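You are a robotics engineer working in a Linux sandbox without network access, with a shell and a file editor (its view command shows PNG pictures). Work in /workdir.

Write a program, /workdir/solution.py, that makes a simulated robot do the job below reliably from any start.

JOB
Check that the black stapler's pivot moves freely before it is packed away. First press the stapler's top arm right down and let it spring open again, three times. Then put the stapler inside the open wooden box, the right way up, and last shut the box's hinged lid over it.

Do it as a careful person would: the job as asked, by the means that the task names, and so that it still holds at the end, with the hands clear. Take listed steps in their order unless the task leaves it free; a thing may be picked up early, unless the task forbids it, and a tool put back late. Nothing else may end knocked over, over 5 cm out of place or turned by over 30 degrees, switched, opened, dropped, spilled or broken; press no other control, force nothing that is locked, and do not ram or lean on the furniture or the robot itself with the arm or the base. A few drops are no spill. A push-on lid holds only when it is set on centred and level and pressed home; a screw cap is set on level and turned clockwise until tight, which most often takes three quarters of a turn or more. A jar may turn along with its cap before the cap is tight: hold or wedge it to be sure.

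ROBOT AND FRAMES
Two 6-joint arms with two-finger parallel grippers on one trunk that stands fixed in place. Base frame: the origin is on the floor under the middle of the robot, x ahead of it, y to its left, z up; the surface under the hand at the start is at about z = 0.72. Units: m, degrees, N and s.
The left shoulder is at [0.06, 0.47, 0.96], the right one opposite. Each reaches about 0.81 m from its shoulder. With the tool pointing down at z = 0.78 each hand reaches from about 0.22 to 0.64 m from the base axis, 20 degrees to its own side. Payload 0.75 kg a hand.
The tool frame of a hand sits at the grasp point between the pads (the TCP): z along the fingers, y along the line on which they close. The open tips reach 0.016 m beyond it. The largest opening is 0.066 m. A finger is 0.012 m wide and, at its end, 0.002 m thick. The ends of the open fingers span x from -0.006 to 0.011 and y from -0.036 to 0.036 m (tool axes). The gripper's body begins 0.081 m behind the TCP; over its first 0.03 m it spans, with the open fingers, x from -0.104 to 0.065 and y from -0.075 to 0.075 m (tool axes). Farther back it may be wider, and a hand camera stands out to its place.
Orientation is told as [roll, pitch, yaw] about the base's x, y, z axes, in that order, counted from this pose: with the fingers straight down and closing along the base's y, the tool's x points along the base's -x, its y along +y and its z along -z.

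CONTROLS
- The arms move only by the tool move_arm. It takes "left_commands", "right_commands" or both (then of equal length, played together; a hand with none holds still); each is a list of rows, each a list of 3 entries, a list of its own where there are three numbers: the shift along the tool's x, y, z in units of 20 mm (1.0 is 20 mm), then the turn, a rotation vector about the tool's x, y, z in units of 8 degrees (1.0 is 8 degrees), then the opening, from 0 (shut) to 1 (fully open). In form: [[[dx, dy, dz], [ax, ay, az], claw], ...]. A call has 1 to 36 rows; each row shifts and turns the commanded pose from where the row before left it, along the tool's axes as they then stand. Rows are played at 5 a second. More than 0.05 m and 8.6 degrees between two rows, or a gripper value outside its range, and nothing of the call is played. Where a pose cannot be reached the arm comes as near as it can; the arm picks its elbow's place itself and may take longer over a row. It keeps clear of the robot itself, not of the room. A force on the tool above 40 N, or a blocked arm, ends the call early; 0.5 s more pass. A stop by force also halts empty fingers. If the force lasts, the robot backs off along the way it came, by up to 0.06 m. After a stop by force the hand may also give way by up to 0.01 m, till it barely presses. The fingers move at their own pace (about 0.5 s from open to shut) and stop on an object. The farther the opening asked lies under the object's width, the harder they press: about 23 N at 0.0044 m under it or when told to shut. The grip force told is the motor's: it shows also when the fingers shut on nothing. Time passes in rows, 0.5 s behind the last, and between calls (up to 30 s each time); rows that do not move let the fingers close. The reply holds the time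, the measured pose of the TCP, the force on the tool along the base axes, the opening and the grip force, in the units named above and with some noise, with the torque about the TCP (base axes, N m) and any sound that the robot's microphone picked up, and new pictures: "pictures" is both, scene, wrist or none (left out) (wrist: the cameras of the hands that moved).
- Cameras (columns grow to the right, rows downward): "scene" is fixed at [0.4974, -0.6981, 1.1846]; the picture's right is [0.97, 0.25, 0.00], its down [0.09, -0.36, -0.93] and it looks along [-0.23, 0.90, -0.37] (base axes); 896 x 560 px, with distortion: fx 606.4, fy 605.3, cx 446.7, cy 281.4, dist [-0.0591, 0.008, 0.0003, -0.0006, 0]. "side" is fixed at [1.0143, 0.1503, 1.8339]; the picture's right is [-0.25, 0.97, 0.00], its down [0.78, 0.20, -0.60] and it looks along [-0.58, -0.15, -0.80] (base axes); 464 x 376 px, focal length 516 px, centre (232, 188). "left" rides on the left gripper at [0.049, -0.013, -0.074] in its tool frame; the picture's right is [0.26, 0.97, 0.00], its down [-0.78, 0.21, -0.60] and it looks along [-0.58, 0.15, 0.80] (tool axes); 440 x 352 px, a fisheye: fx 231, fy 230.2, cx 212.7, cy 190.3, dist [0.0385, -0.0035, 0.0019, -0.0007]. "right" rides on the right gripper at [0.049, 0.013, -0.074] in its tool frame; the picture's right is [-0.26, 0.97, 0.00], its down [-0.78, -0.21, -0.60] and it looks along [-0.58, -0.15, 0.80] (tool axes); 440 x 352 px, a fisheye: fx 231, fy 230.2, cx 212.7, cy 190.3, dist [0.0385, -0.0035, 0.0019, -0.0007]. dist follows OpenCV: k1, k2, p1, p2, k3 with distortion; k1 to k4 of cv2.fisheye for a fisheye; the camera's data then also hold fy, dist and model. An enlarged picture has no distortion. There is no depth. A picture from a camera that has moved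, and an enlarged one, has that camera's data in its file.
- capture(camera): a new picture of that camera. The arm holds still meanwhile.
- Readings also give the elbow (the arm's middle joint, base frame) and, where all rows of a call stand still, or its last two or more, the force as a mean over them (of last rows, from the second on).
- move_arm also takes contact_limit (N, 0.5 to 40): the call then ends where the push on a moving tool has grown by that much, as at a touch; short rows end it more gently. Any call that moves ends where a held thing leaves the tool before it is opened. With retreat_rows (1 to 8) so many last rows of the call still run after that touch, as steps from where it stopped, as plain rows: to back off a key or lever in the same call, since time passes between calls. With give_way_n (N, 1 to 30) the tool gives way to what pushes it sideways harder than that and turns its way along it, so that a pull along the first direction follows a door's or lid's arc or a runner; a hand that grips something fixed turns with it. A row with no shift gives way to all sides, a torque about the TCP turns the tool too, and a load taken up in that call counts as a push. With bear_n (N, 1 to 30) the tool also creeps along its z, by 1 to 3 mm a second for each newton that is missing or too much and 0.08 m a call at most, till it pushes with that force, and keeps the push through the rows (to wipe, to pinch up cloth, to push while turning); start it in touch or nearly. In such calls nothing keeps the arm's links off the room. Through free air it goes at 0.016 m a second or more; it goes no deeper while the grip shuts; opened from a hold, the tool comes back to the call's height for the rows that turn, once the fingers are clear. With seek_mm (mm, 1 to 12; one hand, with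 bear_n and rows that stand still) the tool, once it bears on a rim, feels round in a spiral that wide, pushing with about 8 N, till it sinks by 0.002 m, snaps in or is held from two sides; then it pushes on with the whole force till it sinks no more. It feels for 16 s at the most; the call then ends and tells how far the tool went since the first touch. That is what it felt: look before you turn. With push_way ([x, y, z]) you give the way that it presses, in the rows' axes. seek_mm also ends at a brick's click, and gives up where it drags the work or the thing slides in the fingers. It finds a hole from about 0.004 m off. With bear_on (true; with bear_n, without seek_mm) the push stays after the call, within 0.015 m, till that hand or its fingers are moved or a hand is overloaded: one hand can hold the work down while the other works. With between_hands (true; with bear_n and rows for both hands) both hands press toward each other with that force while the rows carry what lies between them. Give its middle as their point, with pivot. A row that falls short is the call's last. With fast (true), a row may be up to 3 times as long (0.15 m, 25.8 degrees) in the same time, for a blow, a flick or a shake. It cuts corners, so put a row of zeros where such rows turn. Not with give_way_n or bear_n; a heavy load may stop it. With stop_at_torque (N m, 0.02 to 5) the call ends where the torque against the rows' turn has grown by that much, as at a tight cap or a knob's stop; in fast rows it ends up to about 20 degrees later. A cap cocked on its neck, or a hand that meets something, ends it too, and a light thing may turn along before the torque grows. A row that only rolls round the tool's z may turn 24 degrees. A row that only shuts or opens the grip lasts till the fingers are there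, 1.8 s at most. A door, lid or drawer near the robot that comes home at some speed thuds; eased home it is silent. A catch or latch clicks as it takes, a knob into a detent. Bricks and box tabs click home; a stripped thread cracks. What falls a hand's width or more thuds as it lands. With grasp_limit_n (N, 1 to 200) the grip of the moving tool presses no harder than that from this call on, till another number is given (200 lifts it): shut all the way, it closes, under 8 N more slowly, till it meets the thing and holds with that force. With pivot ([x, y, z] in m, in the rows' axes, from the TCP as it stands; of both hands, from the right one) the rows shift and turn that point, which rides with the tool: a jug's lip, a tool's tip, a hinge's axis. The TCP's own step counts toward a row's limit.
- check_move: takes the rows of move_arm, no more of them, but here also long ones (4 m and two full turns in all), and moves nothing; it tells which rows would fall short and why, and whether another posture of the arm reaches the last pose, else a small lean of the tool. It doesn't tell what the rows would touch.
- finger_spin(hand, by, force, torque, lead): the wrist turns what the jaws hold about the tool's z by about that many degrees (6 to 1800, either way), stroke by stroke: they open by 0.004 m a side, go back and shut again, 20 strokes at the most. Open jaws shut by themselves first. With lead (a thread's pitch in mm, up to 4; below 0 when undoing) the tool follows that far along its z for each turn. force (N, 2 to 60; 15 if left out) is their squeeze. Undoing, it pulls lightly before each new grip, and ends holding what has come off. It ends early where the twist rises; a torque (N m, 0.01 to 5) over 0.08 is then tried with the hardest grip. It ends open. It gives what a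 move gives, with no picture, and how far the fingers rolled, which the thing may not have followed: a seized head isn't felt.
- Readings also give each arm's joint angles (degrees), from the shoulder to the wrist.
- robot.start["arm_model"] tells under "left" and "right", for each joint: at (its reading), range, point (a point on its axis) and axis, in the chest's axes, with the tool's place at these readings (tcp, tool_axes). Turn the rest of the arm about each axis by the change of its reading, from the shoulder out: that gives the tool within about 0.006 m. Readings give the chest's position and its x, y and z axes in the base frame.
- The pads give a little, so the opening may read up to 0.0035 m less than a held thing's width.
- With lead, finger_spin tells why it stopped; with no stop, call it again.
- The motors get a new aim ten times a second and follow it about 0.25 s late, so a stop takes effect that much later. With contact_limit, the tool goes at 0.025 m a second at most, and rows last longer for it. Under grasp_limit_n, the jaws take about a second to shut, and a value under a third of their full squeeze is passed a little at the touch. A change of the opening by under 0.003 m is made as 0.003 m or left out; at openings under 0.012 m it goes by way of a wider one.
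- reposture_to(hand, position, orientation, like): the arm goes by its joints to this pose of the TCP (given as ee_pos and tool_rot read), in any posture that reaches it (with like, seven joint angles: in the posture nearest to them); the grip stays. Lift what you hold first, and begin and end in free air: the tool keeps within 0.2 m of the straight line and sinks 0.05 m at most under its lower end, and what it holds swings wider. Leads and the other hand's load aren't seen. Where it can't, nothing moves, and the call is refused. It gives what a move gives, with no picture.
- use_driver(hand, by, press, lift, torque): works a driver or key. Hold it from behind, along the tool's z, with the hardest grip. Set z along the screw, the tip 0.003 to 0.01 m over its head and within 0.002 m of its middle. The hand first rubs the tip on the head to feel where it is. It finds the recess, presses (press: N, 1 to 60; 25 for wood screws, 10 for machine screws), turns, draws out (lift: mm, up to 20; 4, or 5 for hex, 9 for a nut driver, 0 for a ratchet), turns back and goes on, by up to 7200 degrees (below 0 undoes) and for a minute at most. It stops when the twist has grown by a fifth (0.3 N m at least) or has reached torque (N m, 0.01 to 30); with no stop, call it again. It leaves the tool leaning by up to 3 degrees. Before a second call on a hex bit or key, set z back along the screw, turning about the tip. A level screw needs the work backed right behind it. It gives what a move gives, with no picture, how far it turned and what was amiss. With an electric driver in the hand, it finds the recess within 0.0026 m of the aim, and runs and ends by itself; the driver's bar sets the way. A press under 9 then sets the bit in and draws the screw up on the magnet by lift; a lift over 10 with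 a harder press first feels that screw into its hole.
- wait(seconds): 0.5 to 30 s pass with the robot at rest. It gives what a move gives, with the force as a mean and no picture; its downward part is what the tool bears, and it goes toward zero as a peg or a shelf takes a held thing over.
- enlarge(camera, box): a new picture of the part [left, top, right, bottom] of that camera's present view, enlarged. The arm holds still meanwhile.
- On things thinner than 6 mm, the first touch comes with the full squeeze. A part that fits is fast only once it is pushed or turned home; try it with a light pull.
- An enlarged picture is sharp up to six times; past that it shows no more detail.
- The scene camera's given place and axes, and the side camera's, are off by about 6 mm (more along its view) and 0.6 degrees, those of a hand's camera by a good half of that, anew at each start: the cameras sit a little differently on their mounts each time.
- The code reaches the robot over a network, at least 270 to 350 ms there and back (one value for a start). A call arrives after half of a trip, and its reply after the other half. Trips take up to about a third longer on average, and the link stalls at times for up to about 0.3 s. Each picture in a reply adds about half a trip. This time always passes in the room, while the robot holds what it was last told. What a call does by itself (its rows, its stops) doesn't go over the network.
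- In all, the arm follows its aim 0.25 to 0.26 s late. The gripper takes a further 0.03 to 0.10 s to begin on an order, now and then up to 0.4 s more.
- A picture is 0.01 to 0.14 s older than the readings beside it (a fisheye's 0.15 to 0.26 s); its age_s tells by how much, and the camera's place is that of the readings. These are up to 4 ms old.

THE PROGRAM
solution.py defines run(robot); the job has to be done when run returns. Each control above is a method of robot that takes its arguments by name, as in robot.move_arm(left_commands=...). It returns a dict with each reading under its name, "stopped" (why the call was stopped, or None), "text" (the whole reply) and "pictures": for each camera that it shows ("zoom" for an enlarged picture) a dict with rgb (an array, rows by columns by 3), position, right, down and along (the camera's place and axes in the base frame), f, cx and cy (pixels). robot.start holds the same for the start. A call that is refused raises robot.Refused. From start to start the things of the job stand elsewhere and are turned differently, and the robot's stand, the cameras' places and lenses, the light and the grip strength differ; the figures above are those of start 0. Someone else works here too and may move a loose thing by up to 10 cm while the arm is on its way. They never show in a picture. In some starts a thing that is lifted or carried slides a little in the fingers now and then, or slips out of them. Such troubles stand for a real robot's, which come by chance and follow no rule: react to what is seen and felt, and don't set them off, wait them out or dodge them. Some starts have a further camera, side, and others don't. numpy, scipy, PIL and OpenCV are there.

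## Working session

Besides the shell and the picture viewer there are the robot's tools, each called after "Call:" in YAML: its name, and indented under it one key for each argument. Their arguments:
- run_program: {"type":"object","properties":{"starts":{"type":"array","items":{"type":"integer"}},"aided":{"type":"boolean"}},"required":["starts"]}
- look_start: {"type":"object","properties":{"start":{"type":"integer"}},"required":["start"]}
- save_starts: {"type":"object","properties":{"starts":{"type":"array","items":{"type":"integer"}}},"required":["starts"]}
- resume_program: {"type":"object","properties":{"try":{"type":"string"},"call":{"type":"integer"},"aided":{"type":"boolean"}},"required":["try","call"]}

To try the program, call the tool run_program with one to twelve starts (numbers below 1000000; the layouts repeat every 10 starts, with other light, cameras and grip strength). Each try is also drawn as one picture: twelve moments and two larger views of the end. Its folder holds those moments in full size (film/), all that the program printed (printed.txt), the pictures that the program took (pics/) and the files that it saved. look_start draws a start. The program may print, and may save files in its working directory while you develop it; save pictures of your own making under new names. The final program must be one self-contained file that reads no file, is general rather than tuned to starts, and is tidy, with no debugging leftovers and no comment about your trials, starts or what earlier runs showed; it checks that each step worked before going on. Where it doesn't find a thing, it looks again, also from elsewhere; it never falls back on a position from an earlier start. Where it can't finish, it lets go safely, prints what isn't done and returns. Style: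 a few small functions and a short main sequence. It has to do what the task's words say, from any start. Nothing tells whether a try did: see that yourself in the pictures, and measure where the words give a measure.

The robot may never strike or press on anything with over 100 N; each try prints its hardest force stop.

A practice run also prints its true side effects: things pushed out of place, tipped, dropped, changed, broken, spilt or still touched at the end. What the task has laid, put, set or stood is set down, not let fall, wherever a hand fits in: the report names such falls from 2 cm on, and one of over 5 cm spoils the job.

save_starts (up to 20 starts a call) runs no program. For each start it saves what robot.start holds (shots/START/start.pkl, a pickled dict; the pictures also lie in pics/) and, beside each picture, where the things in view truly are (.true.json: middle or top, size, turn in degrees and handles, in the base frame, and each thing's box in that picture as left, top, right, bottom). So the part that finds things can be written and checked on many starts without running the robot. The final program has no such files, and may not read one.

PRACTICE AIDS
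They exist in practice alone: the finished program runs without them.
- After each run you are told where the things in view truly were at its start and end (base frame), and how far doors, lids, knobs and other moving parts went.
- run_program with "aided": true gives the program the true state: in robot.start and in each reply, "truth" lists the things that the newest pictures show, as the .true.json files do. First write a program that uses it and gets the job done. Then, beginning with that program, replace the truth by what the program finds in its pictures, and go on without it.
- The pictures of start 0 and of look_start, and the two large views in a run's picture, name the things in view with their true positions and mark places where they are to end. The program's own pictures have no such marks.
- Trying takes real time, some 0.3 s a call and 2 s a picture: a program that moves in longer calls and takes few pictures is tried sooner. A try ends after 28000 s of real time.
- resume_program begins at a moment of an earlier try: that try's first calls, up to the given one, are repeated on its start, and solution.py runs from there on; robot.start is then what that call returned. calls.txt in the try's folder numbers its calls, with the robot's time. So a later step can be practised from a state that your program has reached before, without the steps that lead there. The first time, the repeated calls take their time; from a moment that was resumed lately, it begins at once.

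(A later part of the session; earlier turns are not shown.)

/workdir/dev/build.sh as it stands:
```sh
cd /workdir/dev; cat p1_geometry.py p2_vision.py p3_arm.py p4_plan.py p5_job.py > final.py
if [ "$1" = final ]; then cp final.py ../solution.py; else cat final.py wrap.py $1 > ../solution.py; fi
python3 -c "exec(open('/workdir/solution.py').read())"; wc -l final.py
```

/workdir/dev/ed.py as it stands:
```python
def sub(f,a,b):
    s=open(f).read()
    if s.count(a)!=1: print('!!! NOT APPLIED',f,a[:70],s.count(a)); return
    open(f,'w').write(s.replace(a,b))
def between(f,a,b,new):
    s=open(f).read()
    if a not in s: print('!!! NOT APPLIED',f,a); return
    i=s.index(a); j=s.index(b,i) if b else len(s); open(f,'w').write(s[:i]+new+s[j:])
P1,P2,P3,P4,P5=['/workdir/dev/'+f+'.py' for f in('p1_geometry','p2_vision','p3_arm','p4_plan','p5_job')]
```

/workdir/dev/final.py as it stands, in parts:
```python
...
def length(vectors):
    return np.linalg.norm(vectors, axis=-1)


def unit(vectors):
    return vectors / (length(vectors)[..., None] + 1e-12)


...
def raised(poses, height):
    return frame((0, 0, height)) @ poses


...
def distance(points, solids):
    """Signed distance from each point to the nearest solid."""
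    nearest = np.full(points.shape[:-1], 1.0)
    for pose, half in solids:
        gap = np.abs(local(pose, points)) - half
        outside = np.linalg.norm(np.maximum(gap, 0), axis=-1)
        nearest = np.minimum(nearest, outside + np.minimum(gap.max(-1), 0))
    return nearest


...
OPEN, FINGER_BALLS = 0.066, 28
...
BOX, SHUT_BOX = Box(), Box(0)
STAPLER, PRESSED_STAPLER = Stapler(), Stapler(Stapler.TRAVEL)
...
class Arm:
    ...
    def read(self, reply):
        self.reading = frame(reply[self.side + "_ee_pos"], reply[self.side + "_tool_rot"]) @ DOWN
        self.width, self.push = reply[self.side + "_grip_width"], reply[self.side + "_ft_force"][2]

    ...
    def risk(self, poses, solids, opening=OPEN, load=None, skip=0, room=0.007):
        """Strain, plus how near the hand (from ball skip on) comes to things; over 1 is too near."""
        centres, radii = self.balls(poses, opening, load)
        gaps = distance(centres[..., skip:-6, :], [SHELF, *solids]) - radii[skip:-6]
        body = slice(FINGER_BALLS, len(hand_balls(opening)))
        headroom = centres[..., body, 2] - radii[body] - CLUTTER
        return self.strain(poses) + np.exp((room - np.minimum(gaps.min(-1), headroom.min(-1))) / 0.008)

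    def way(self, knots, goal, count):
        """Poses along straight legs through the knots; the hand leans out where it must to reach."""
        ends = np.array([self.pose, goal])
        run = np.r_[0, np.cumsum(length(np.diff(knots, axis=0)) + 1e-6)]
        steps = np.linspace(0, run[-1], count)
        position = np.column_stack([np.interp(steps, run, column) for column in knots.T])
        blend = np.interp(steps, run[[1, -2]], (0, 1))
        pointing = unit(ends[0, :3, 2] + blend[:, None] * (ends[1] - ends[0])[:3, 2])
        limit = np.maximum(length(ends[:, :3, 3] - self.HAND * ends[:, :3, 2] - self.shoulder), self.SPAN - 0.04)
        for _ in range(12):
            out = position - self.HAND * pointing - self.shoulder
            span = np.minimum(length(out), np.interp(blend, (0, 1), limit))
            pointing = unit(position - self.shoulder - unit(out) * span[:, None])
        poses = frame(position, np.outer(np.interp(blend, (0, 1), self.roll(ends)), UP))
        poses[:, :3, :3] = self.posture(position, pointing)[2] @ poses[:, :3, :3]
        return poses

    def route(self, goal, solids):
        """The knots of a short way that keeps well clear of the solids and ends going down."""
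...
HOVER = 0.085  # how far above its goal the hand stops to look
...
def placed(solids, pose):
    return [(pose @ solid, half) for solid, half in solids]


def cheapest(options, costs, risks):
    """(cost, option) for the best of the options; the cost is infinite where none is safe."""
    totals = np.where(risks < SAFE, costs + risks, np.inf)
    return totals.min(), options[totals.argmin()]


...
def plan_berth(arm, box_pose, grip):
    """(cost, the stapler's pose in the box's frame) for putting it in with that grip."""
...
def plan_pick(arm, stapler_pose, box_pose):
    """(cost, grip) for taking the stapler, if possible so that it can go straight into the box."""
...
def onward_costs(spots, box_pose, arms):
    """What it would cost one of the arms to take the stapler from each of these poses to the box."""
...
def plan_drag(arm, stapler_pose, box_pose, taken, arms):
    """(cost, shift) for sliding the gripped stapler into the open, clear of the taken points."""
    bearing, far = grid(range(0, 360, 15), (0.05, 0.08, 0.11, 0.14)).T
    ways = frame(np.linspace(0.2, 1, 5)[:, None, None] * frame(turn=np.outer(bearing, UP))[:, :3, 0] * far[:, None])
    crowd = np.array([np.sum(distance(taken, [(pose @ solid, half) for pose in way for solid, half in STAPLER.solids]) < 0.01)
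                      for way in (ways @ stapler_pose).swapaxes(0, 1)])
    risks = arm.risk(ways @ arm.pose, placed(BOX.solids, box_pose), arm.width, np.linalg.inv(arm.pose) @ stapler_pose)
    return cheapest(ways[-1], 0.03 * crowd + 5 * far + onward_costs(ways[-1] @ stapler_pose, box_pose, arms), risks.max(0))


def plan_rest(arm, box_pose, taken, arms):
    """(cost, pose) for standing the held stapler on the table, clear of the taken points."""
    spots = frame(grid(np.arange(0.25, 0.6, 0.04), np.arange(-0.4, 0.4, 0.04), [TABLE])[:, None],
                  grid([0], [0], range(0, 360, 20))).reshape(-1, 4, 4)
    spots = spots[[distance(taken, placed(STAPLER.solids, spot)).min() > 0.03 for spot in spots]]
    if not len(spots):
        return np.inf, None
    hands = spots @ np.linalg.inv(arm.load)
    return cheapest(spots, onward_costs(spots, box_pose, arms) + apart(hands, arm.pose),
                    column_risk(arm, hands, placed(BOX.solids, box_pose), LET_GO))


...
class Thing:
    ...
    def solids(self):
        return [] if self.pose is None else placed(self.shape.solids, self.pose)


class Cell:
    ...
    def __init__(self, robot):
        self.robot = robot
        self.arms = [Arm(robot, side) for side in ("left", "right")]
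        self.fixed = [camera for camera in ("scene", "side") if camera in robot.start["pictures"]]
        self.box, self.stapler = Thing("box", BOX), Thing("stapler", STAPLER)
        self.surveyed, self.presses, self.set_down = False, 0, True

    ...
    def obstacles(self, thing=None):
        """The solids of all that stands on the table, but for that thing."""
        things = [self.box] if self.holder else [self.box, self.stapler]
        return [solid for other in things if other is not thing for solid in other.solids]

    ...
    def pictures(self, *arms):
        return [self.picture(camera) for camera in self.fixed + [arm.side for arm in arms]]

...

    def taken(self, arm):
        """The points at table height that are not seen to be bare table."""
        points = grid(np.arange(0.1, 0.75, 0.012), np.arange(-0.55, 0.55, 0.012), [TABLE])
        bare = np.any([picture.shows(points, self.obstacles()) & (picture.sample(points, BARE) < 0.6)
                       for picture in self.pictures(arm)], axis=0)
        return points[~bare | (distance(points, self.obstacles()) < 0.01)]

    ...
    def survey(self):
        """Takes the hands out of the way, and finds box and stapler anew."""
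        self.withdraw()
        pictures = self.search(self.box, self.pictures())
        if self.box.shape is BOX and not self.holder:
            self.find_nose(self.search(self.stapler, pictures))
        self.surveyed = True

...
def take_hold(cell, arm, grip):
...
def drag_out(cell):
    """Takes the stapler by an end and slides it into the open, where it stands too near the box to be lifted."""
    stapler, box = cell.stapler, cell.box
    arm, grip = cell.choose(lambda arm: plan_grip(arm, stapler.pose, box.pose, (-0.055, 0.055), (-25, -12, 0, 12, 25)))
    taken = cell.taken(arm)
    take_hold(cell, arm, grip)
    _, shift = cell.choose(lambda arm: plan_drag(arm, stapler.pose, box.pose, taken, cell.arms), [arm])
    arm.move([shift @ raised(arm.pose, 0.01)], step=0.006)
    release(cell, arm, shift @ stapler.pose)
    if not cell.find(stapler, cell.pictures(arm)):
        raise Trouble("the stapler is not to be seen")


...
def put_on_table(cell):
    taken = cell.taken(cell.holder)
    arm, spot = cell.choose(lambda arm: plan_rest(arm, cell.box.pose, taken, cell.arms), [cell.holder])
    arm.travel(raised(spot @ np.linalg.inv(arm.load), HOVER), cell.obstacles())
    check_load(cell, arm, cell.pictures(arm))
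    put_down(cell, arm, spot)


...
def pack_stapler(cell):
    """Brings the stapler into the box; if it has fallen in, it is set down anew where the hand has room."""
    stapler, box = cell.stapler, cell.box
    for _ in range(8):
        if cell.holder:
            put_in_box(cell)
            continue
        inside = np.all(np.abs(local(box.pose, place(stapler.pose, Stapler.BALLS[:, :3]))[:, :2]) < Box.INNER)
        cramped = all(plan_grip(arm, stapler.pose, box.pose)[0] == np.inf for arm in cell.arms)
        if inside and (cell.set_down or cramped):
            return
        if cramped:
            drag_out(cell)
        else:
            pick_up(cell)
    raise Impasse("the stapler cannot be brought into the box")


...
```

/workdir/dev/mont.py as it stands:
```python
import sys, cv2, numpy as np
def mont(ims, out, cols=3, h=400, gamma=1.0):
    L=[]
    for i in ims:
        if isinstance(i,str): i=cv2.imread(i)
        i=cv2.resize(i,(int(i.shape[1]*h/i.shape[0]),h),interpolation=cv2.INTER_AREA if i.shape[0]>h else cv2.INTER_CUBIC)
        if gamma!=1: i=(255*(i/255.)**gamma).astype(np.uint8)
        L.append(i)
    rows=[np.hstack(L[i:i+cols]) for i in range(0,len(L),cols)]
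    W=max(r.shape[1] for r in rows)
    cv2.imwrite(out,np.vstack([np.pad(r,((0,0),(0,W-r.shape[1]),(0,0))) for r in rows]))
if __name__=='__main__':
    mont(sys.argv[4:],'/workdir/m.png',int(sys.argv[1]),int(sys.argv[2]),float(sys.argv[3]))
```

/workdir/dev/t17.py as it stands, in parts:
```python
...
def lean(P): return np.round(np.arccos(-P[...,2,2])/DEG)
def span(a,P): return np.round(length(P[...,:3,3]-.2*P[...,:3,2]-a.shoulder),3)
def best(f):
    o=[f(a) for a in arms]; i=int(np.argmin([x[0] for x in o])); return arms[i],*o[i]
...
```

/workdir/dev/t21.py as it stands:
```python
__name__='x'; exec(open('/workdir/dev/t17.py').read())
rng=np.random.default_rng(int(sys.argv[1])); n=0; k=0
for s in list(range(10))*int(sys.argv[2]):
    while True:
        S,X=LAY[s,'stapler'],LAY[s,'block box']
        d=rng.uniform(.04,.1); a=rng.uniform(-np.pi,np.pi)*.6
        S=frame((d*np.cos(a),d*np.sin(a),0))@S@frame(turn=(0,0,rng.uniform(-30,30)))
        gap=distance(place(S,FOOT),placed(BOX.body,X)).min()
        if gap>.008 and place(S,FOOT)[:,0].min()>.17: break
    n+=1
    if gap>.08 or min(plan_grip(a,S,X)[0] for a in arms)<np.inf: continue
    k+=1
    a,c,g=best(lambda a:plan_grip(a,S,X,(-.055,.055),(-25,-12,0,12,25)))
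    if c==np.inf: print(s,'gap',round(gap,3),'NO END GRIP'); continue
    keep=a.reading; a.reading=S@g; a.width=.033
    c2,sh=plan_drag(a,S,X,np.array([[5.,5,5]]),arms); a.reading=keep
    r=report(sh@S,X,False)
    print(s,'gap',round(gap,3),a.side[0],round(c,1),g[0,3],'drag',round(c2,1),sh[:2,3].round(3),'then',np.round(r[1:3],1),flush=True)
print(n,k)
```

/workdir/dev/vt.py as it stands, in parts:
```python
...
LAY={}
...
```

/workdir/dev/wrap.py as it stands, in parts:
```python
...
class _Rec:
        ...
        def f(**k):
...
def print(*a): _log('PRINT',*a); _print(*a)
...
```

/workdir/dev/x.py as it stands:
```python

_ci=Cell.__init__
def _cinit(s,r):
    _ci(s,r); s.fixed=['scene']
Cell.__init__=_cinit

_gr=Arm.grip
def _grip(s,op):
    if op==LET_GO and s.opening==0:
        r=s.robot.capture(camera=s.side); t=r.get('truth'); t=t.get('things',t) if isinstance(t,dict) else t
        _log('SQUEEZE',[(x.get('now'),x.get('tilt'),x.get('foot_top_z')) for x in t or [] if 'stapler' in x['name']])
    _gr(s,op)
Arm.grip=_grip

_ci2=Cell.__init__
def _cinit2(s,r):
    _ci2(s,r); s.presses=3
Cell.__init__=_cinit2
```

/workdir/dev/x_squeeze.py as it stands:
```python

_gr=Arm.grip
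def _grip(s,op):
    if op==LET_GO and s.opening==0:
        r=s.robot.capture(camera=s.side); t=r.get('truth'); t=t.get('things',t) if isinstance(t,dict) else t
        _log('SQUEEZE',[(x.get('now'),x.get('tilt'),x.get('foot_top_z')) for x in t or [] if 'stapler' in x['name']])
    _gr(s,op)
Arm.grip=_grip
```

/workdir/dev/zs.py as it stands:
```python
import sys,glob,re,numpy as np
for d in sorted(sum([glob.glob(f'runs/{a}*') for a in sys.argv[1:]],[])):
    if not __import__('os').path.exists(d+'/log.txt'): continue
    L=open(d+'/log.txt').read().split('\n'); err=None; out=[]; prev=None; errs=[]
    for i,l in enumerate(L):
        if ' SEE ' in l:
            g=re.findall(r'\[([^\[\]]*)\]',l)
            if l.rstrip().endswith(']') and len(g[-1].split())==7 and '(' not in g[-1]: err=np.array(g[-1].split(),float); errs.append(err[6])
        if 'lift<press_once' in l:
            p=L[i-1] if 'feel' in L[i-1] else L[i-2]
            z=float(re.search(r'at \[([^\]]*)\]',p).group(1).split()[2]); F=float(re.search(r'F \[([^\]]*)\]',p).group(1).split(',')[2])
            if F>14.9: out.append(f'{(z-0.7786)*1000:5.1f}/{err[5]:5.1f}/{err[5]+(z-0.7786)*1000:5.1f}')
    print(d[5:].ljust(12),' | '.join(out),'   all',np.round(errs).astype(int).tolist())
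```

View /workdir/runs/016_start30/film.png

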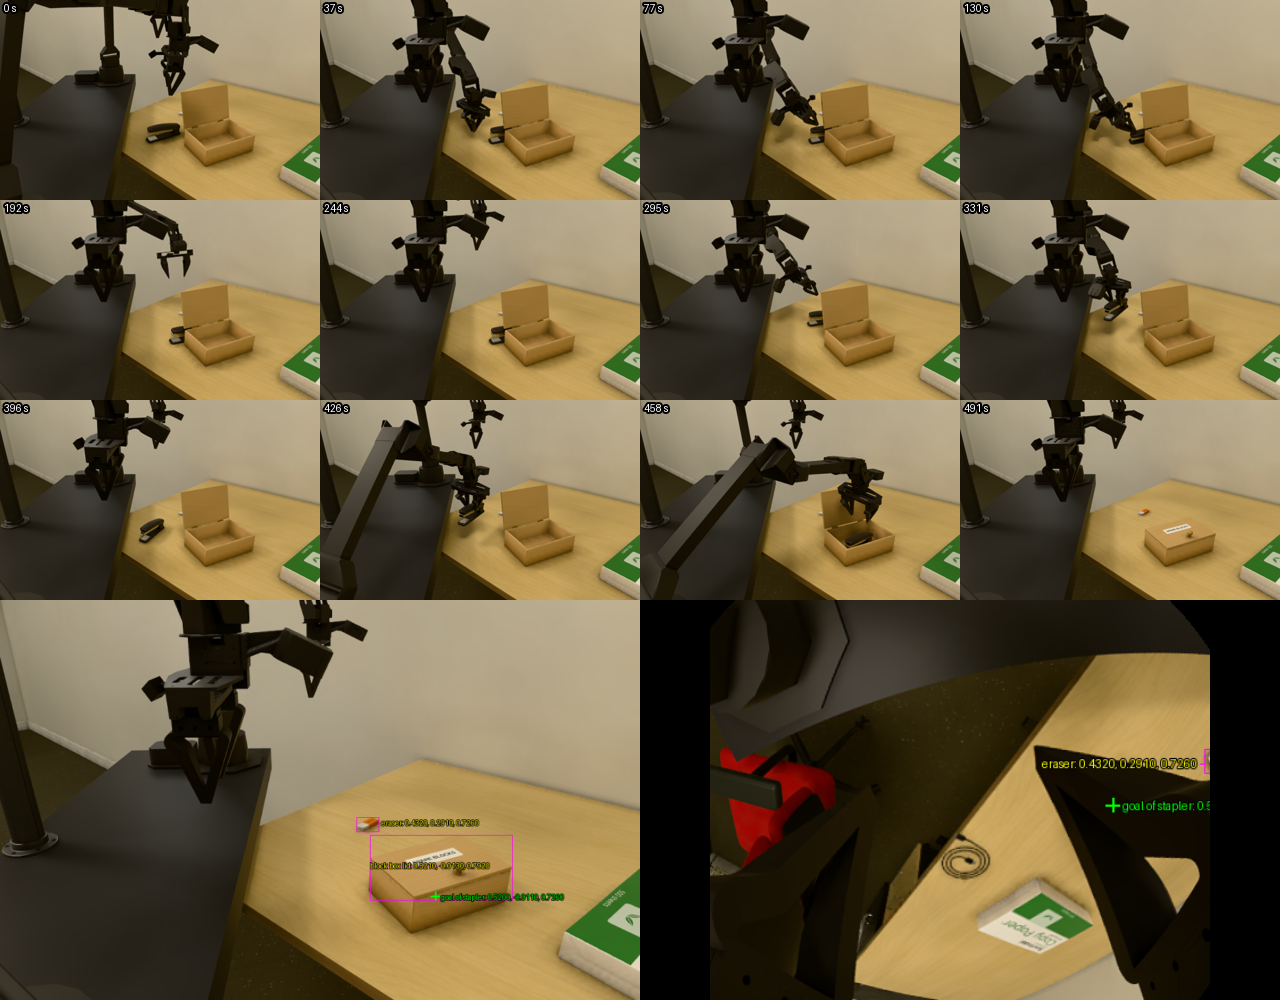

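```bash
cd /workdir; export OMP_NUM_THREADS=1 OPENBLAS_NUM_THREADS=1; python3 - <<'E'
exec(open('dev/ed.py').read())
between(P4,"    crowd = np.array","def plan_rest",'''    taken = taken[distance(taken, placed(STAPLER.solids, stapler_pose)) > 0.02]
    solid, half = STAPLER.solids[0]
    crowd = [np.sum(distance(taken, [(way @ stapler_pose @ solid, half)]).min(0) < 0.01) for way in ways.swapaxes(0, 1)]
    costs = 0.05 * np.array(crowd) + 5 * far + onward_costs(ways[-1] @ stapler_pose, box_pose, arms)
    risks = arm.risk(ways @ arm.pose, placed(BOX.solids, box_pose), arm.width, np.linalg.inv(arm.pose) @ stapler_pose)
    return cheapest(ways[-1], costs, risks.max(0))


''')
sub(P5,"def taken(self, arm):","def taken(self, pictures):")
sub(P5,"for picture in self.pictures(arm)], axis=0)","for picture in pictures], axis=0)")
sub(P5,"""    taken = cell.taken(arm)
    take_hold(cell, arm, grip)
""","""    overview = cell.pictures(arm)
    take_hold(cell, arm, grip)
    taken = cell.taken(overview + cell.pictures(arm))
""")
sub(P5,"taken = cell.taken(cell.holder)","taken = cell.taken(cell.pictures(cell.holder))")
sub(P5,"self.surveyed, self.presses, self.set_down = False, 0, True","self.surveyed, self.presses, self.set_down, self.packed = False, 0, True, False")
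sub(P5,"if self.box.shape is BOX and not self.holder:","if not (self.holder or self.packed):")
sub(P5,"""        if inside and (cell.set_down or cramped):
            return
""","""        if inside and (cell.set_down or cramped):
            cell.packed = True
            return
""")
sub(P5,"things = [self.box] if self.holder else [self.box, self.stapler]","things = [self.box] if self.holder or self.packed else [self.box, self.stapler]")
sub(P1,"nearest = np.full(points.shape[:-1], 1.0)","nearest = np.ones(points.shape[:-1])")
E
timeout 500 python3 dev/t21.py 1 15;  cat dev/x_squeeze.py > dev/x.py; sh dev/build.sh x.py
```

```text
7 gap 0.012 NO END GRIP
2 gap 0.024 r 2.6 0.055 drag 1.2 [0.   0.05] then [0.8 0.6]
0 gap 0.038 l 2.9 -0.055 drag 1.8 [-0.069 -0.04 ] then [1.3 0.8]
0 gap 0.009 l 1.2 -0.055 drag 3.9 [0.028 0.106] then [3.2 inf]
0 gap 0.019 l 1.1 -0.055 drag 4.1 [0.   0.14] then [3.2 inf]
150 5
1146 final.py
```

Call:
run_program:
  starts: [33,34,35,36,37,38]
  aided: true

```text
start 33: the program ran to its end; ended at 217 s after 158 calls; force stops 0; side effects: none; picture: runs/017_start33/film.png
truly, at the start (base frame, m): stapler arm middle [0.29, 0.184, 0.761], turned to -0.0 degrees (shut 0.0, open 9.0); stapler middle [0.289, 0.183, 0.736], turned 32.0 degrees; block box top [0.601, 0.086, 0.726], turned -104.0 degrees; block box lid middle [0.623, 0.176, 0.858], turned to 104.0 degrees (shut 0.0, open 104.0); eraser middle [0.448, 0.378, 0.726], turned -135.0 degrees; block box middle [0.601, 0.086, 0.754], turned -104.0 degrees
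truly, at the end (base frame, m): stapler arm middle [0.597, 0.088, 0.767], turned to -0.0 degrees (shut 0.0, open 9.0); stapler middle [0.599, 0.088, 0.742], turned 173.0 degrees; block box top [0.601, 0.086, 0.726], turned -104.0 degrees; block box lid middle [0.601, 0.085, 0.792], turned to -0.0 degrees (shut 0.0, open 104.0); eraser middle [0.448, 0.378, 0.726], turned -135.0 degrees; USB cable connector middle [0.452, -0.301, 0.723], turned -135.0 degrees; USB cable connector middle [0.528, -0.293, 0.723], turned 45.0 degrees; USB cable middle [0.53, -0.304, 0.722]
truly, parts that move: stapler arm turns from 0 (shut) to 9 (open) degrees: -0 at the start, -0 to 9 on the way, -0 at the end; block box lid turns from 0 (shut) to 104 (open) degrees: 104 at the start, -0 to 104 on the way, -0 at the end
test_pivot: the stapler is not where it was

start 34: the program ran to its end; ended at 261 s after 178 calls; force stops 0; side effects: none; picture: runs/017_start34/film.png
truly, at the start (base frame, m): stapler arm middle [0.246, 0.247, 0.761], turned to -0.0 degrees (shut 0.0, open 9.0); stapler middle [0.247, 0.247, 0.736], turned -147.0 degrees; block box top [0.468, 0.04, 0.726], turned -109.0 degrees; block box lid middle [0.498, 0.126, 0.858], turned to 104.0 degrees (shut 0.0, open 104.0); block box middle [0.468, 0.04, 0.754], turned -109.0 degrees; eraser middle [0.447, 0.376, 0.726], turned -135.0 degrees
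truly, at the end (base frame, m): stapler arm middle [0.465, 0.042, 0.767], turned to -0.0 degrees (shut 0.0, open 9.0); stapler middle [0.464, 0.042, 0.742], turned -3.0 degrees; block box top [0.468, 0.04, 0.726], turned -109.0 degrees; block box lid middle [0.468, 0.038, 0.792], turned to -0.0 degrees (shut 0.0, open 104.0); eraser middle [0.447, 0.376, 0.726], turned -135.0 degrees; USB cable connector middle [0.452, -0.301, 0.723], turned -135.0 degrees; USB cable connector middle [0.528, -0.293, 0.723], turned 45.0 degrees; USB cable middle [0.53, -0.304, 0.722]; block box middle [0.468, 0.04, 0.754], turned -109.0 degrees
truly, parts that move: stapler arm turns from 0 (shut) to 9 (open) degrees: -0 at the start, -0 to 9 on the way, -0 at the end; block box lid turns from 0 (shut) to 104 (open) degrees: 104 at the start, -0 to 104 on the way, -0 at the end
test_pivot: the stapler's arm was not felt to go right down

start 35: the program ran to its end; ended at 199 s after 143 calls; force stops 0; side effects: none; picture: runs/017_start35/film.png
truly, at the start (base frame, m): stapler arm middle [0.316, 0.185, 0.761], turned to -0.0 degrees (shut 0.0, open 9.0); stapler middle [0.317, 0.186, 0.736], turned -137.0 degrees; block box top [0.482, -0.061, 0.726], turned -117.0 degrees; block box lid middle [0.524, 0.021, 0.858], turned to 104.0 degrees (shut 0.0, open 104.0); block box middle [0.482, -0.061, 0.754], turned -117.0 degrees; eraser middle [0.441, 0.229, 0.726], turned -135.0 degrees
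truly, at the end (base frame, m): stapler arm middle [0.477, -0.048, 0.767], turned to -0.0 degrees (shut 0.0, open 9.0); stapler middle [0.476, -0.047, 0.742], turned -45.0 degrees; block box top [0.482, -0.058, 0.726], turned -118.0 degrees; block box lid middle [0.481, -0.06, 0.792], turned to -0.0 degrees (shut 0.0, open 104.0); eraser middle [0.441, 0.229, 0.726], turned -135.0 degrees; block box middle [0.482, -0.058, 0.754], turned -118.0 degrees
truly, parts that move: stapler arm turns from 0 (shut) to 9 (open) degrees: -0 at the start, -0 to 9 on the way, -0 at the end; block box lid turns from 0 (shut) to 104 (open) degrees: 104 at the start, -0 to 104 on the way, -0 at the end

start 36: the program ran to its end; ended at 249 s after 151 calls; force stops 1, the hardest at 40 N; side effects: none; picture: runs/017_start36/film.png
truly, at the start (base frame, m): stapler arm middle [0.362, 0.127, 0.761], turned to -0.0 degrees (shut 0.0, open 9.0); stapler middle [0.362, 0.129, 0.736], turned -96.0 degrees; block box top [0.561, -0.072, 0.726], turned -57.0 degrees; block box lid middle [0.511, 0.005, 0.858], turned to 104.0 degrees (shut 0.0, open 104.0); block box middle [0.561, -0.072, 0.754], turned -57.0 degrees
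truly, at the end (base frame, m): stapler arm middle [0.566, -0.072, 0.767], turned to -0.0 degrees (shut 0.0, open 9.0); block box lid middle [0.563, -0.074, 0.792], turned to -0.0 degrees (shut 0.0, open 104.0)
truly, parts that move: stapler arm turns from 0 (shut) to 9 (open) degrees: -0 at the start, -0 to 9 on the way, -0 at the end; block box lid turns from 0 (shut) to 104 (open) degrees: 104 at the start, -0 to 104 on the way, -0 at the end
pack_stapler: the right arm was stopped: stopped in row 16 (right hand): the force on the tool passed its limit at 40 N (the readings are from after the stop); the commanded pose is now the measured one

start 37: the program ran to its end; ended at 230 s after 153 calls; force stops 0; side effects: none; picture: runs/017_start37/film.png
truly, at the start (base frame, m): stapler arm middle [0.367, 0.123, 0.761], turned to -0.0 degrees (shut 0.0, open 9.0); stapler middle [0.368, 0.124, 0.736], turned -148.0 degrees; block box top [0.438, -0.034, 0.726], turned -139.0 degrees; block box lid middle [0.507, 0.027, 0.858], turned to 104.0 degrees (shut 0.0, open 104.0); block box middle [0.438, -0.034, 0.754], turned -139.0 degrees; USB cable connector middle [0.452, -0.301, 0.723], turned -135.0 degrees; USB cable connector middle [0.528, -0.293, 0.723], turned 45.0 degrees; eraser middle [0.363, 0.293, 0.726], turned -135.0 degrees; USB cable middle [0.53, -0.304, 0.722]
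truly, at the end (base frame, m): stapler arm middle [0.429, -0.033, 0.767], turned to -0.0 degrees (shut 0.0, open 9.0); stapler middle [0.43, -0.034, 0.742], turned 140.0 degrees; block box top [0.438, -0.034, 0.726], turned -139.0 degrees; block box lid middle [0.437, -0.035, 0.792], turned to -0.0 degrees (shut 0.0, open 104.0); eraser middle [0.363, 0.293, 0.726], turned -135.0 degrees; USB cable connector middle [0.452, -0.301, 0.723], turned -135.0 degrees; USB cable connector middle [0.528, -0.293, 0.723], turned 45.0 degrees; USB cable middle [0.53, -0.304, 0.722]; block box middle [0.438, -0.034, 0.754], turned -139.0 degrees
truly, parts that move: stapler arm turns from 0 (shut) to 9 (open) degrees: -0 at the start, -0 to 9 on the way, -0 at the end; block box lid turns from 0 (shut) to 104 (open) degrees: 104 at the start, -0 to 104 on the way, -0 at the end

start 38: the program ran to its end; ended at 208 s after 148 calls; force stops 0; side effects: none; picture: runs/017_start38/film.png
truly, at the start (base frame, m): stapler arm middle [0.298, 0.153, 0.761], turned to -0.0 degrees (shut 0.0, open 9.0); stapler middle [0.299, 0.153, 0.736], turned -174.0 degrees; block box top [0.478, 0.007, 0.726], turned -158.0 degrees; block box lid middle [0.563, 0.041, 0.858], turned to 104.0 degrees (shut 0.0, open 104.0); eraser middle [0.444, 0.404, 0.726], turned -135.0 degrees; block box middle [0.478, 0.007, 0.754], turned -158.0 degrees
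truly, at the end (base frame, m): stapler arm middle [0.474, 0.002, 0.767], turned to -0.0 degrees (shut 0.0, open 9.0); stapler middle [0.474, 0.001, 0.742], turned 117.0 degrees; block box top [0.481, 0.01, 0.726], turned -160.0 degrees; block box lid middle [0.479, 0.009, 0.792], turned to -0.0 degrees (shut 0.0, open 104.0); eraser middle [0.444, 0.404, 0.726], turned -135.0 degrees
truly, parts that move: stapler arm turns from 0 (shut) to 9 (open) degrees: -0 at the start, -0 to 9 on the way, -0 at the end; block box lid turns from 0 (shut) to 104 (open) degrees: 104 at the start, -0 to 104 on the way, -0 at the end
```

```bash
cd /workdir; grep SQUEEZE runs/017_*/log.txt | cut -c1-200; python3 dev/zs.py 017; grep -n "stopped" -B8 -A14 runs/017_start36/log.txt | sed "s/  */ /g" | cut -c1-210; echo; grep -n "PRINT" -B20 -A8 runs/017_start34/log.txt | sed "s/  */ /g" | cut -c1-170
```

```text
runs/017_start33/log.txt:SQUEEZE [(-0.0, None, None), (None, 6, [0.726, 0.774])]
runs/017_start34/log.txt:SQUEEZE [(0.0, None, None), (None, 1, [0.726, 0.759])]
runs/017_start35/log.txt:SQUEEZE [(0.8, None, None), (None, 9, [0.725, 0.768])]
runs/017_start36/log.txt:SQUEEZE [(1.1, None, None), (None, 1, [0.726, 0.758])]
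runs/017_start37/log.txt:SQUEEZE [(-0.0, None, None), (None, 1, [0.726, 0.759])]
runs/017_start38/log.txt:SQUEEZE [(0.0, None, None), (None, 1, [0.726, 0.758])]
017_start33    2.8/ -0.1/  2.7 |   2.4/ -0.1/  2.3 |   2.2/ -0.1/  2.1    all [-1, -3, -5, -4, -4, -3, -4, -2, -3, -3, -3, -3, -3, 0, 4, 3, 6]
017_start34   -0.7/  0.2/ -0.5 |  -0.3/  0.2/ -0.1 |  -0.5/  0.2/ -0.3    all [-2, -2, -3, -1, -2, 0, -2, -1, -2, 0, 0, 0, 0, 0, 2, 2, 2, 6]
017_start35   -0.5/  0.1/ -0.4 |  -0.1/  0.0/ -0.1 |  -0.1/ -0.0/ -0.1    all [-5, -5, -5, -6, -6, -6, -6, -3, -4, -3, -3, -6, -6, -6, -7, 0]
017_start36    0.6/  0.0/  0.6 |   0.5/ -0.0/  0.5 |   0.7/ -0.0/  0.7    all [-7, -4, -4, -4, -4, -4, -4, 4, 5, 5, 6, 6, 4, 0, 0, 3]
017_start37    0.6/  0.6/  1.2 |   0.8/  0.6/  1.4 |   0.4/  0.6/  1.0    all [-3, -2, -3, -3, -3, -2, -2, -3, -2, -1, 0, -1, -1, -2, -6, -4, 1]
017_start38    1.1/ -0.0/  1.1 |   1.5/ -0.0/  1.5 |   1.5/  0.0/  1.5    all [-1, -1, -1, -1, -1, -1, -1, 0, 0, 0, -1, -1, -1, -5, -4, 2]
102-100 t=155 r settle<settle at [0.3637 0.1219 0.7664] lag [-0. 2. 4.4 0.3 -0.1 0.1] F [-4.7, -8.5, 5.7] w 0.058 span 0.58 
103- settled [ 0.1 0.5 1.4 0.2 -0. 0. ]
104-101 t=157 r grip<_grip at [0.364 0.1219 0.7648] lag [ 0.3 2. 2.8 0.2 -0.1 -0. ] F [6.0, 9.1, 4.2] w 0.035 span 0.581 
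105- truth [('stapler arm', [0.362, 0.127, 0.761], None, None), ('stapler', [0.362, 0.128, 0.736], -96.0, 1), ('block box', [0.561, -0.072, 0.754], -57.0, 0)]
106-104 SEE stapler [ 0.3603 0.1243 0.72 0. -0. -95. ] [0.72 0.7 0.68] [110 41 64] ev 84 others [] [ 2.7 -4.8 -0.3 -3.9 -0.9 1.6 5. ]
107-105 t=162 r lift<pick_up at [0.3631 0.1167 0.8384] lag [ -1.1 -5.8 -32.8 -2.9 1.5 -0.2] F [-2.5, -4.6, -10.4] w 0.035 span 0.589 
108- truth [('stapler arm', [0.359, 0.121, 0.835], None, None), ('stapler', [0.359, 0.122, 0.81], -96.0, 1), ('block box', [0.561, -0.072, 0.754], -57.0, 0)]
109-108 SEE stapler [ 0.3579 0.1163 0.7937 -3.2 -0.4 -97.5 ] [0.38 0.74 0.72] [110 59 61] ev 58 others [] [ 2.7 -4.8 0.8 -5.1 -0.6 2.1 5.5]
110:109 t=169 r travel<hover at [0.4214 0.0695 1.0013] lag [-153.3 144.5 144.9 5.8 -3.6 26. ] F [2.5, 4.2, 2.2] w 0.0351 span 0.59 stopped in row 16 (right hand): the force on the tool passed its limit at 40 N 
111:PRINT pack_stapler: the right arm was stopped: stopped in row 16 (right hand): the force on the tool passed its limit at 40 N (the readings are from after the stop); the commanded pose is now the measured o
112-110 t=176 r travel<park at [ 0.3007 -0.2814 1.0538] lag [ 0.8 0.7 -5.7 0.3 0.9 0.3] F [13.0, 9.3, 5.0] w 0.0351 span 0.435 
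113-112 SEE box [ 0.5705 -0.0771 0.72 0. 0. -56.5 ] [0.67 0.79] [251 191] ev 183 others []
114-113 t=184 r travel<hover at [ 0.572 -0.0765 0.858 ] lag [-2.1 1. 2.1 0.3 0.7 0.1] F [-19.1, -13.3, -0.5] w 0.0351 span 0.571 
115- truth [('stapler arm', [0.57, -0.075, 0.851], None, None), ('stapler', [0.571, -0.075, 0.826], -129.0, 2), ('block box', [0.561, -0.072, 0.754], -57.0, 0)]
116-116 SEE box [ 0.5684 -0.0734 0.72 0. 0. -56.8 ] [0.66 0.75 0.51] [228 137 12] ev 142 others [] [ 2.7 -4.8 0.8 -5.1 -0.6 2.1 5.5]
117-116 SEE stapler [ 0.5726 -0.0781 0.8087 1.5 -2.6 -129.5 ] [0.44 0.56 0.56] [49 51 64] ev 35 others [] [ 3.2 -3.9 -0.8 -5.6 -2.8 2.1 4.1]
118-117 t=188 r settle<settle at [ 0.5704 -0.0753 0.8375] lag [ -0.7 1.7 -10.3 -0.1 1.1 0.3] F [17.0, 11.9, -1.9] w 0.0351 span 0.562 
119-118 t=189 r settle<settle at [ 0.5673 -0.077 0.8353] lag [ -2.5 0.6 -24.8 -0.7 2.1 -0. ] F [24.4, 18.7, -8.4] w 0.0351 span 0.56 
120-119 t=191 r settle<settle at [ 0.568 -0.0755 0.848 ] lag [ -3.6 1.1 -26.6 -0.7 2.3 0.1] F [19.5, 14.1, -9.0] w 0.0351 span 0.56 
121- settled [-1. 0.3 -2.7 -0.2 0.2 0.1]
122-120 t=192 r settle<settle at [ 0.569 -0.0729 0.8392] lag [-0. 3.2 4.9 0.8 0. -0.1] F [-2.7, -0.9, 3.3] w 0.0351 span 0.559 
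123-121 t=194 r settle<settle at [ 0.5687 -0.0739 0.8254] lag [-0.4 5.3 4.8 0.9 0.3 0.2] F [-7.9, -6.0, 0.7] w 0.0351 span 0.559 
124-122 t=195 r settle<settle at [ 0.5696 -0.0763 0.8133] lag [0.2 5. 6.3 0.7 0.1 0.2] F [4.5, 3.3, 2.8] w 0.0351 span 0.557 
125-123 t=196 r settle<settle at [ 0.5697 -0.0763 0.7998] lag [ 0.9 4.9 6.4 0.5 -0. 0.1] F [3.7, 2.5, 2.8] w 0.0351 span 0.556 

14- settled [ 0.6 -0.4 0.7 -0.1 -0.2 -0.2]
15- truth [('stapler arm', [0.246, 0.247, 0.761], None, None), ('stapler', [0.247, 0.247, 0.736], -147.0, 0), ('block box', [0.468, 0.04, 0.754], -109.0, 0)]
16- 16 SEE stapler [ 0.2446 0.2502 0.72 -0. 0. -147.9 ] [0.63 0.66 0.72] [136 70 94] ev 108 others [] [-0.6 -0.5 -1.3 -0. -1.1 0.2 -1.8]
17- 17 t=29 l grip<_grip at [0.284 0.2759 0.8111] lag [ 4.1 -2.4 5.2 -0.7 -0.9 -0.2] F [0.6, 0.3, 6.1] w 0.0091 span 0.317 
18- 18 t=30 l settle<settle at [0.2845 0.2739 0.8042] lag [ 3.8 -4. 6.4 -0.2 -0.8 -0.1] F [1.8, -1.6, 7.1] w 0.0091 span 0.315 
19- settled [-0.3 -1.6 1.2 0.5 0. 0.2]
20- 19 t=31 l feel<press_once at [0.2851 0.2752 0.8 ] lag [ 4. -4.3 5.7 -0.3 -0.8 -0.2] F [2.1, -1.3, 5.9] w 0.0091 span 0.313 
21- 20 t=32 l feel<press_once at [0.2844 0.2757 0.797 ] lag [ 3.4 -3.7 6.2 -0.4 -0.9 -0.2] F [0.3, -1.2, 7.4] w 0.0091 span 0.311 
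22- 21 t=33 l feel<press_once at [0.2848 0.2758 0.7927] lag [ 3.8 -3.6 5.4 -0.4 -0.9 -0.2] F [1.8, -1.4, 7.0] w 0.0091 span 0.311 
23- 22 t=34 l feel<press_once at [0.2848 0.2759 0.7896] lag [ 3.8 -3.5 5.8 -0.4 -0.9 -0.1] F [1.4, -0.4, 6.0] w 0.0091 span 0.311 
24- 23 t=35 l feel<press_once at [0.2848 0.2763 0.7854] lag [ 3.8 -3.1 5.1 -0.3 -0.8 -0.2] F [-1.6, 0.6, 6.7] w 0.0091 span 0.311 
25- 24 t=36 l feel<press_once at [0.285 0.2758 0.7824] lag [ 4. -3.6 5.6 -0.3 -0.8 -0. ] F [1.1, 0.6, 6.7] w 0.0091 span 0.311 
26- 25 t=38 l feel<press_once at [0.2853 0.2758 0.7784] lag [ 4.3 -3.6 5.1 -0.4 -0.9 -0.1] F [1.8, -0.8, 6.0] w 0.0091 span 0.31 
27- 26 t=39 l feel<press_once at [0.2856 0.2758 0.7755] lag [ 4.6 -3.6 5.7 -0.4 -0.9 -0.1] F [1.6, -1.2, 6.0] w 0.0091 span 0.31 
28- 27 t=40 l feel<press_once at [0.2847 0.276 0.7727] lag [ 3.7 -3.4 6.4 -0.4 -0.9 -0.2] F [1.3, -1.8, 7.2] w 0.0091 span 0.31 
29- 28 t=41 l feel<press_once at [0.2845 0.2761 0.7685] lag [ 3.5 -3.3 5.7 -0.3 -0.8 -0.1] F [1.1, 0.3, 6.1] w 0.0091 span 0.31 
30- 29 t=42 l feel<press_once at [0.2847 0.2762 0.7652] lag [ 3.7 -3.2 5.9 -0.4 -0.9 -0.1] F [0.4, -1.0, 5.7] w 0.0091 span 0.309 
31- 30 t=43 l feel<press_once at [0.284 0.277 0.7617] lag [ 3. -2.4 5.9 -0.3 -0.7 -0.3] F [-0.7, 0.2, 6.1] w 0.0091 span 0.309 
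32- 31 t=44 l feel<press_once at [0.2842 0.2767 0.7578] lag [ 3.2 -2.7 5.5 -0.2 -0.8 -0.3] F [-0.7, 0.4, 6.4] w 0.0091 span 0.309 
33- 32 t=46 l lift<press_once at [0.281 0.2791 0.8136] lag [-3.2 2.3 -6.2 0.7 1.3 -0.1] F [-1.0, -0.3, -9.8] w 0.0091 span 0.315 
34:PRINT test_pivot: the stapler's arm was not felt to go right down
35- 33 t=49 l grip<_grip at [0.282 0.2785 0.8141] lag [-2.2 1.7 -5.7 0.5 1. -0.1] F [4.6, -1.9, 1.0] w 0.0451 span 0.315 
36- 34 t=51 l lift<withdraw at [0.2795 0.2802 0.8858] lag [-2.6 1.7 -6.2 0.4 1.1 -0.3] F [1.3, -1.8, -10.1] w 0.0451 span 0.335 
37- 35 t=54 l travel<park at [0.3019 0.2803 1.0589] lag [ 1.9 -1.7 -1.2 0.4 0.7 0.1] F [10.2, -9.2, 4.5] w 0.0451 span 0.432 
38- 37 SEE box [ 0.4601 0.0416 0.72 0. 0. -108.5 ] [0.7 0.69] [270 248] ev 202 others []
39- 37 SEE stapler [ 0.2521 0.193 0.72 0. 0. -125.3 ] [0.73 0.76] [137 93] ev 100 others [(24, 17)]
40- 37 SEE stapler [ 0.2518 0.1933 0.72 0. 0. -125.3 ] [0.73 0.76] [137 93] ev 101 others [(39, 150)]
41- 38 t=66 l travel<hover at [0.2828 0.2301 0.8858] lag [ 3.2 -2.3 5.7 -0.4 -0.4 -0.4] F [1.2, 0.6, 5.8] w 0.066 span 0.351 
42- truth [('stapler arm', [0.264, 0.187, 0.761], None, None), ('stapler', [0.265, 0.188, 0.736], -125.0, 0), ('block box', [0.468, 0.04, 0.754], -109.0, 0)]
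```

```bash
cd /workdir; ls runs/017_start36/film; python3 - <<'E'
import sys; sys.path.insert(0,'dev')
from mont import mont
import cv2,glob
fs=sorted(glob.glob('runs/017_start36/film/*'))
mont([cv2.imread(f) for f in fs if 150<int(f.split('_')[-1][:-5])<200],'m.png',2,400)
E
grep -h "travel<" runs/01[3-7]*/log.txt | awk '{for(i=1;i<=NF;i++) if($i=="span") print $(i+1)}' | sort -n | tail -12
```

```text
00_0s.png
01_30s.png
02_46s.png
03_65s.png
04_82s.png
05_101s.png
06_120s.png
07_146s.png
08_163s.png
09_195s.png
10_222s.png
11_249s.png
0.57
0.571
0.571
0.571
0.571
0.575
0.575
0.575
0.583
0.583
0.583
0.59
```

View /workdir/m.png

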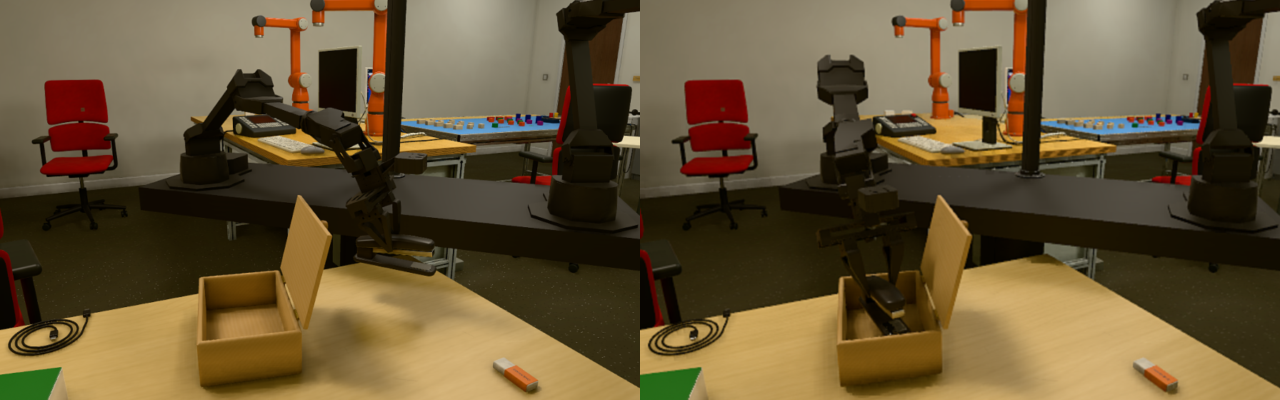

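```bash
cd /workdir; export OMP_NUM_THREADS=1 OPENBLAS_NUM_THREADS=1; python3 - <<'E'
exec(open('dev/ed.py').read())
sub(P3,"""        limit = np.maximum(length(ends[:, :3, 3] - self.HAND * ends[:, :3, 2] - self.shoulder), self.SPAN - 0.04)
""","""        spans = length(ends[:, :3, 3] - self.HAND * ends[:, :3, 2] - self.shoulder)
        limit = np.maximum(np.maximum(spans[0] - 0.2 * steps, spans[1] - 0.2 * steps[::-1]), self.SPAN - 0.045)
""")
sub(P3,"""            span = np.minimum(length(out), np.interp(blend, (0, 1), limit))
            pointing = unit(position - self.shoulder - unit(out) * span[:, None])
""","""            pointing = unit(position - self.shoulder - unit(out) * np.minimum(length(out), limit)[:, None])
""")
sub(P3,'''"""Poses along straight legs through the knots; the hand leans out where it must to reach."""''','''"""Poses along straight legs through the knots; the hand leans out to keep the elbow bent."""''')
E
cat > dev/t22.py <<'E'
__name__='x'; exec(open('/workdir/dev/t17.py').read())
for s in range(10):
    S,X=LAY[s,'stapler'],LAY[s,'block box']
    a,c,g=best(lambda a:plan_pick(a,S,X)); cb,b=plan_berth(a,X,g)
    keep=a.reading; a.reading=raised(S@g,.08); a.width=.034; a.load=np.linalg.inv(g); goal=raised(X@b@g,HOVER); sol=placed(BOX.solids,X)
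    k=a.route(goal,sol); W=a.way(k,goal,14)
    print(s,a.side,'z',W[:,2,3].max().round(2),'span',(span(a,W)*1000).astype(int),'lean',lean(W).astype(int),'risk',a.risk(W,sol,.034,a.load).round(1).max())
    a.reading=keep; a.load=None; a.width=OPEN
E
python3 dev/t22.py; sh dev/build.sh x.py
```

```text
0 right z 1.02 span [534 540 549 549 549 549 549 549 549 549 549 549 549 558] lean [30 30 30 33 37 37 37 39 41 44 41 37 35 30] risk 0.1
1 left z 0.88 span [337 343 357 375 393 411 429 447 465 483 501 519 538 534] lean [15 15 14 14 13 12 12 12 12 13 13 14 15 15] risk 0.0
2 right z 0.88 span [507 510 513 502 490 477 465 452 439 426 413 399 389 385] lean [20 20 20 19 17 16 16 15 16 16 18 19 20 20] risk 0.0
3 left z 0.92 span [392 400 410 435 460 483 507 526 538 549 552 559 566 574] lean [25 25 25 21 16 12 10 11 15 20 28 34 35 32] risk 0.2
4 left z 0.87 span [311 335 361 388 416 444 473 503 532 538 544 550 557 564] lean [15 13 11  9  7  6  5  5  6  8 10 12 15 15] risk 0.8
5 left z 0.92 span [400 409 419 425 434 448 466 487 508 530 553 564 572 580] lean [25 25 24 21 18 16 15 16 19 22 26 33 35 32] risk 0.3
6 right z 1.02 span [581 572 562 553 549 549 549 549 549 549 549 549 549 544] lean [30 35 40 47 50 46 43 41 41 41 39 35 31 30] risk 0.3
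7 left z 1.02 span [463 470 481 495 511 532 549 549 549 549 549 557 565 573] lean [20 20 20 20 20 19 18 24 32 39 35 29 24 20] risk 0.2
8 left z 0.88 span [374 379 389 405 422 439 456 474 492 510 529 548 557 562] lean [20 20 20 19 18 18 18 18 18 18 19 19 22 20] risk 0.1
9 left z 0.92 span [391 400 411 431 453 476 498 510 524 539 549 556 563 571] lean [20 20 20 20 20 20 20 20 20 20 22 25 23 20] risk 0.6
1146 final.py
```

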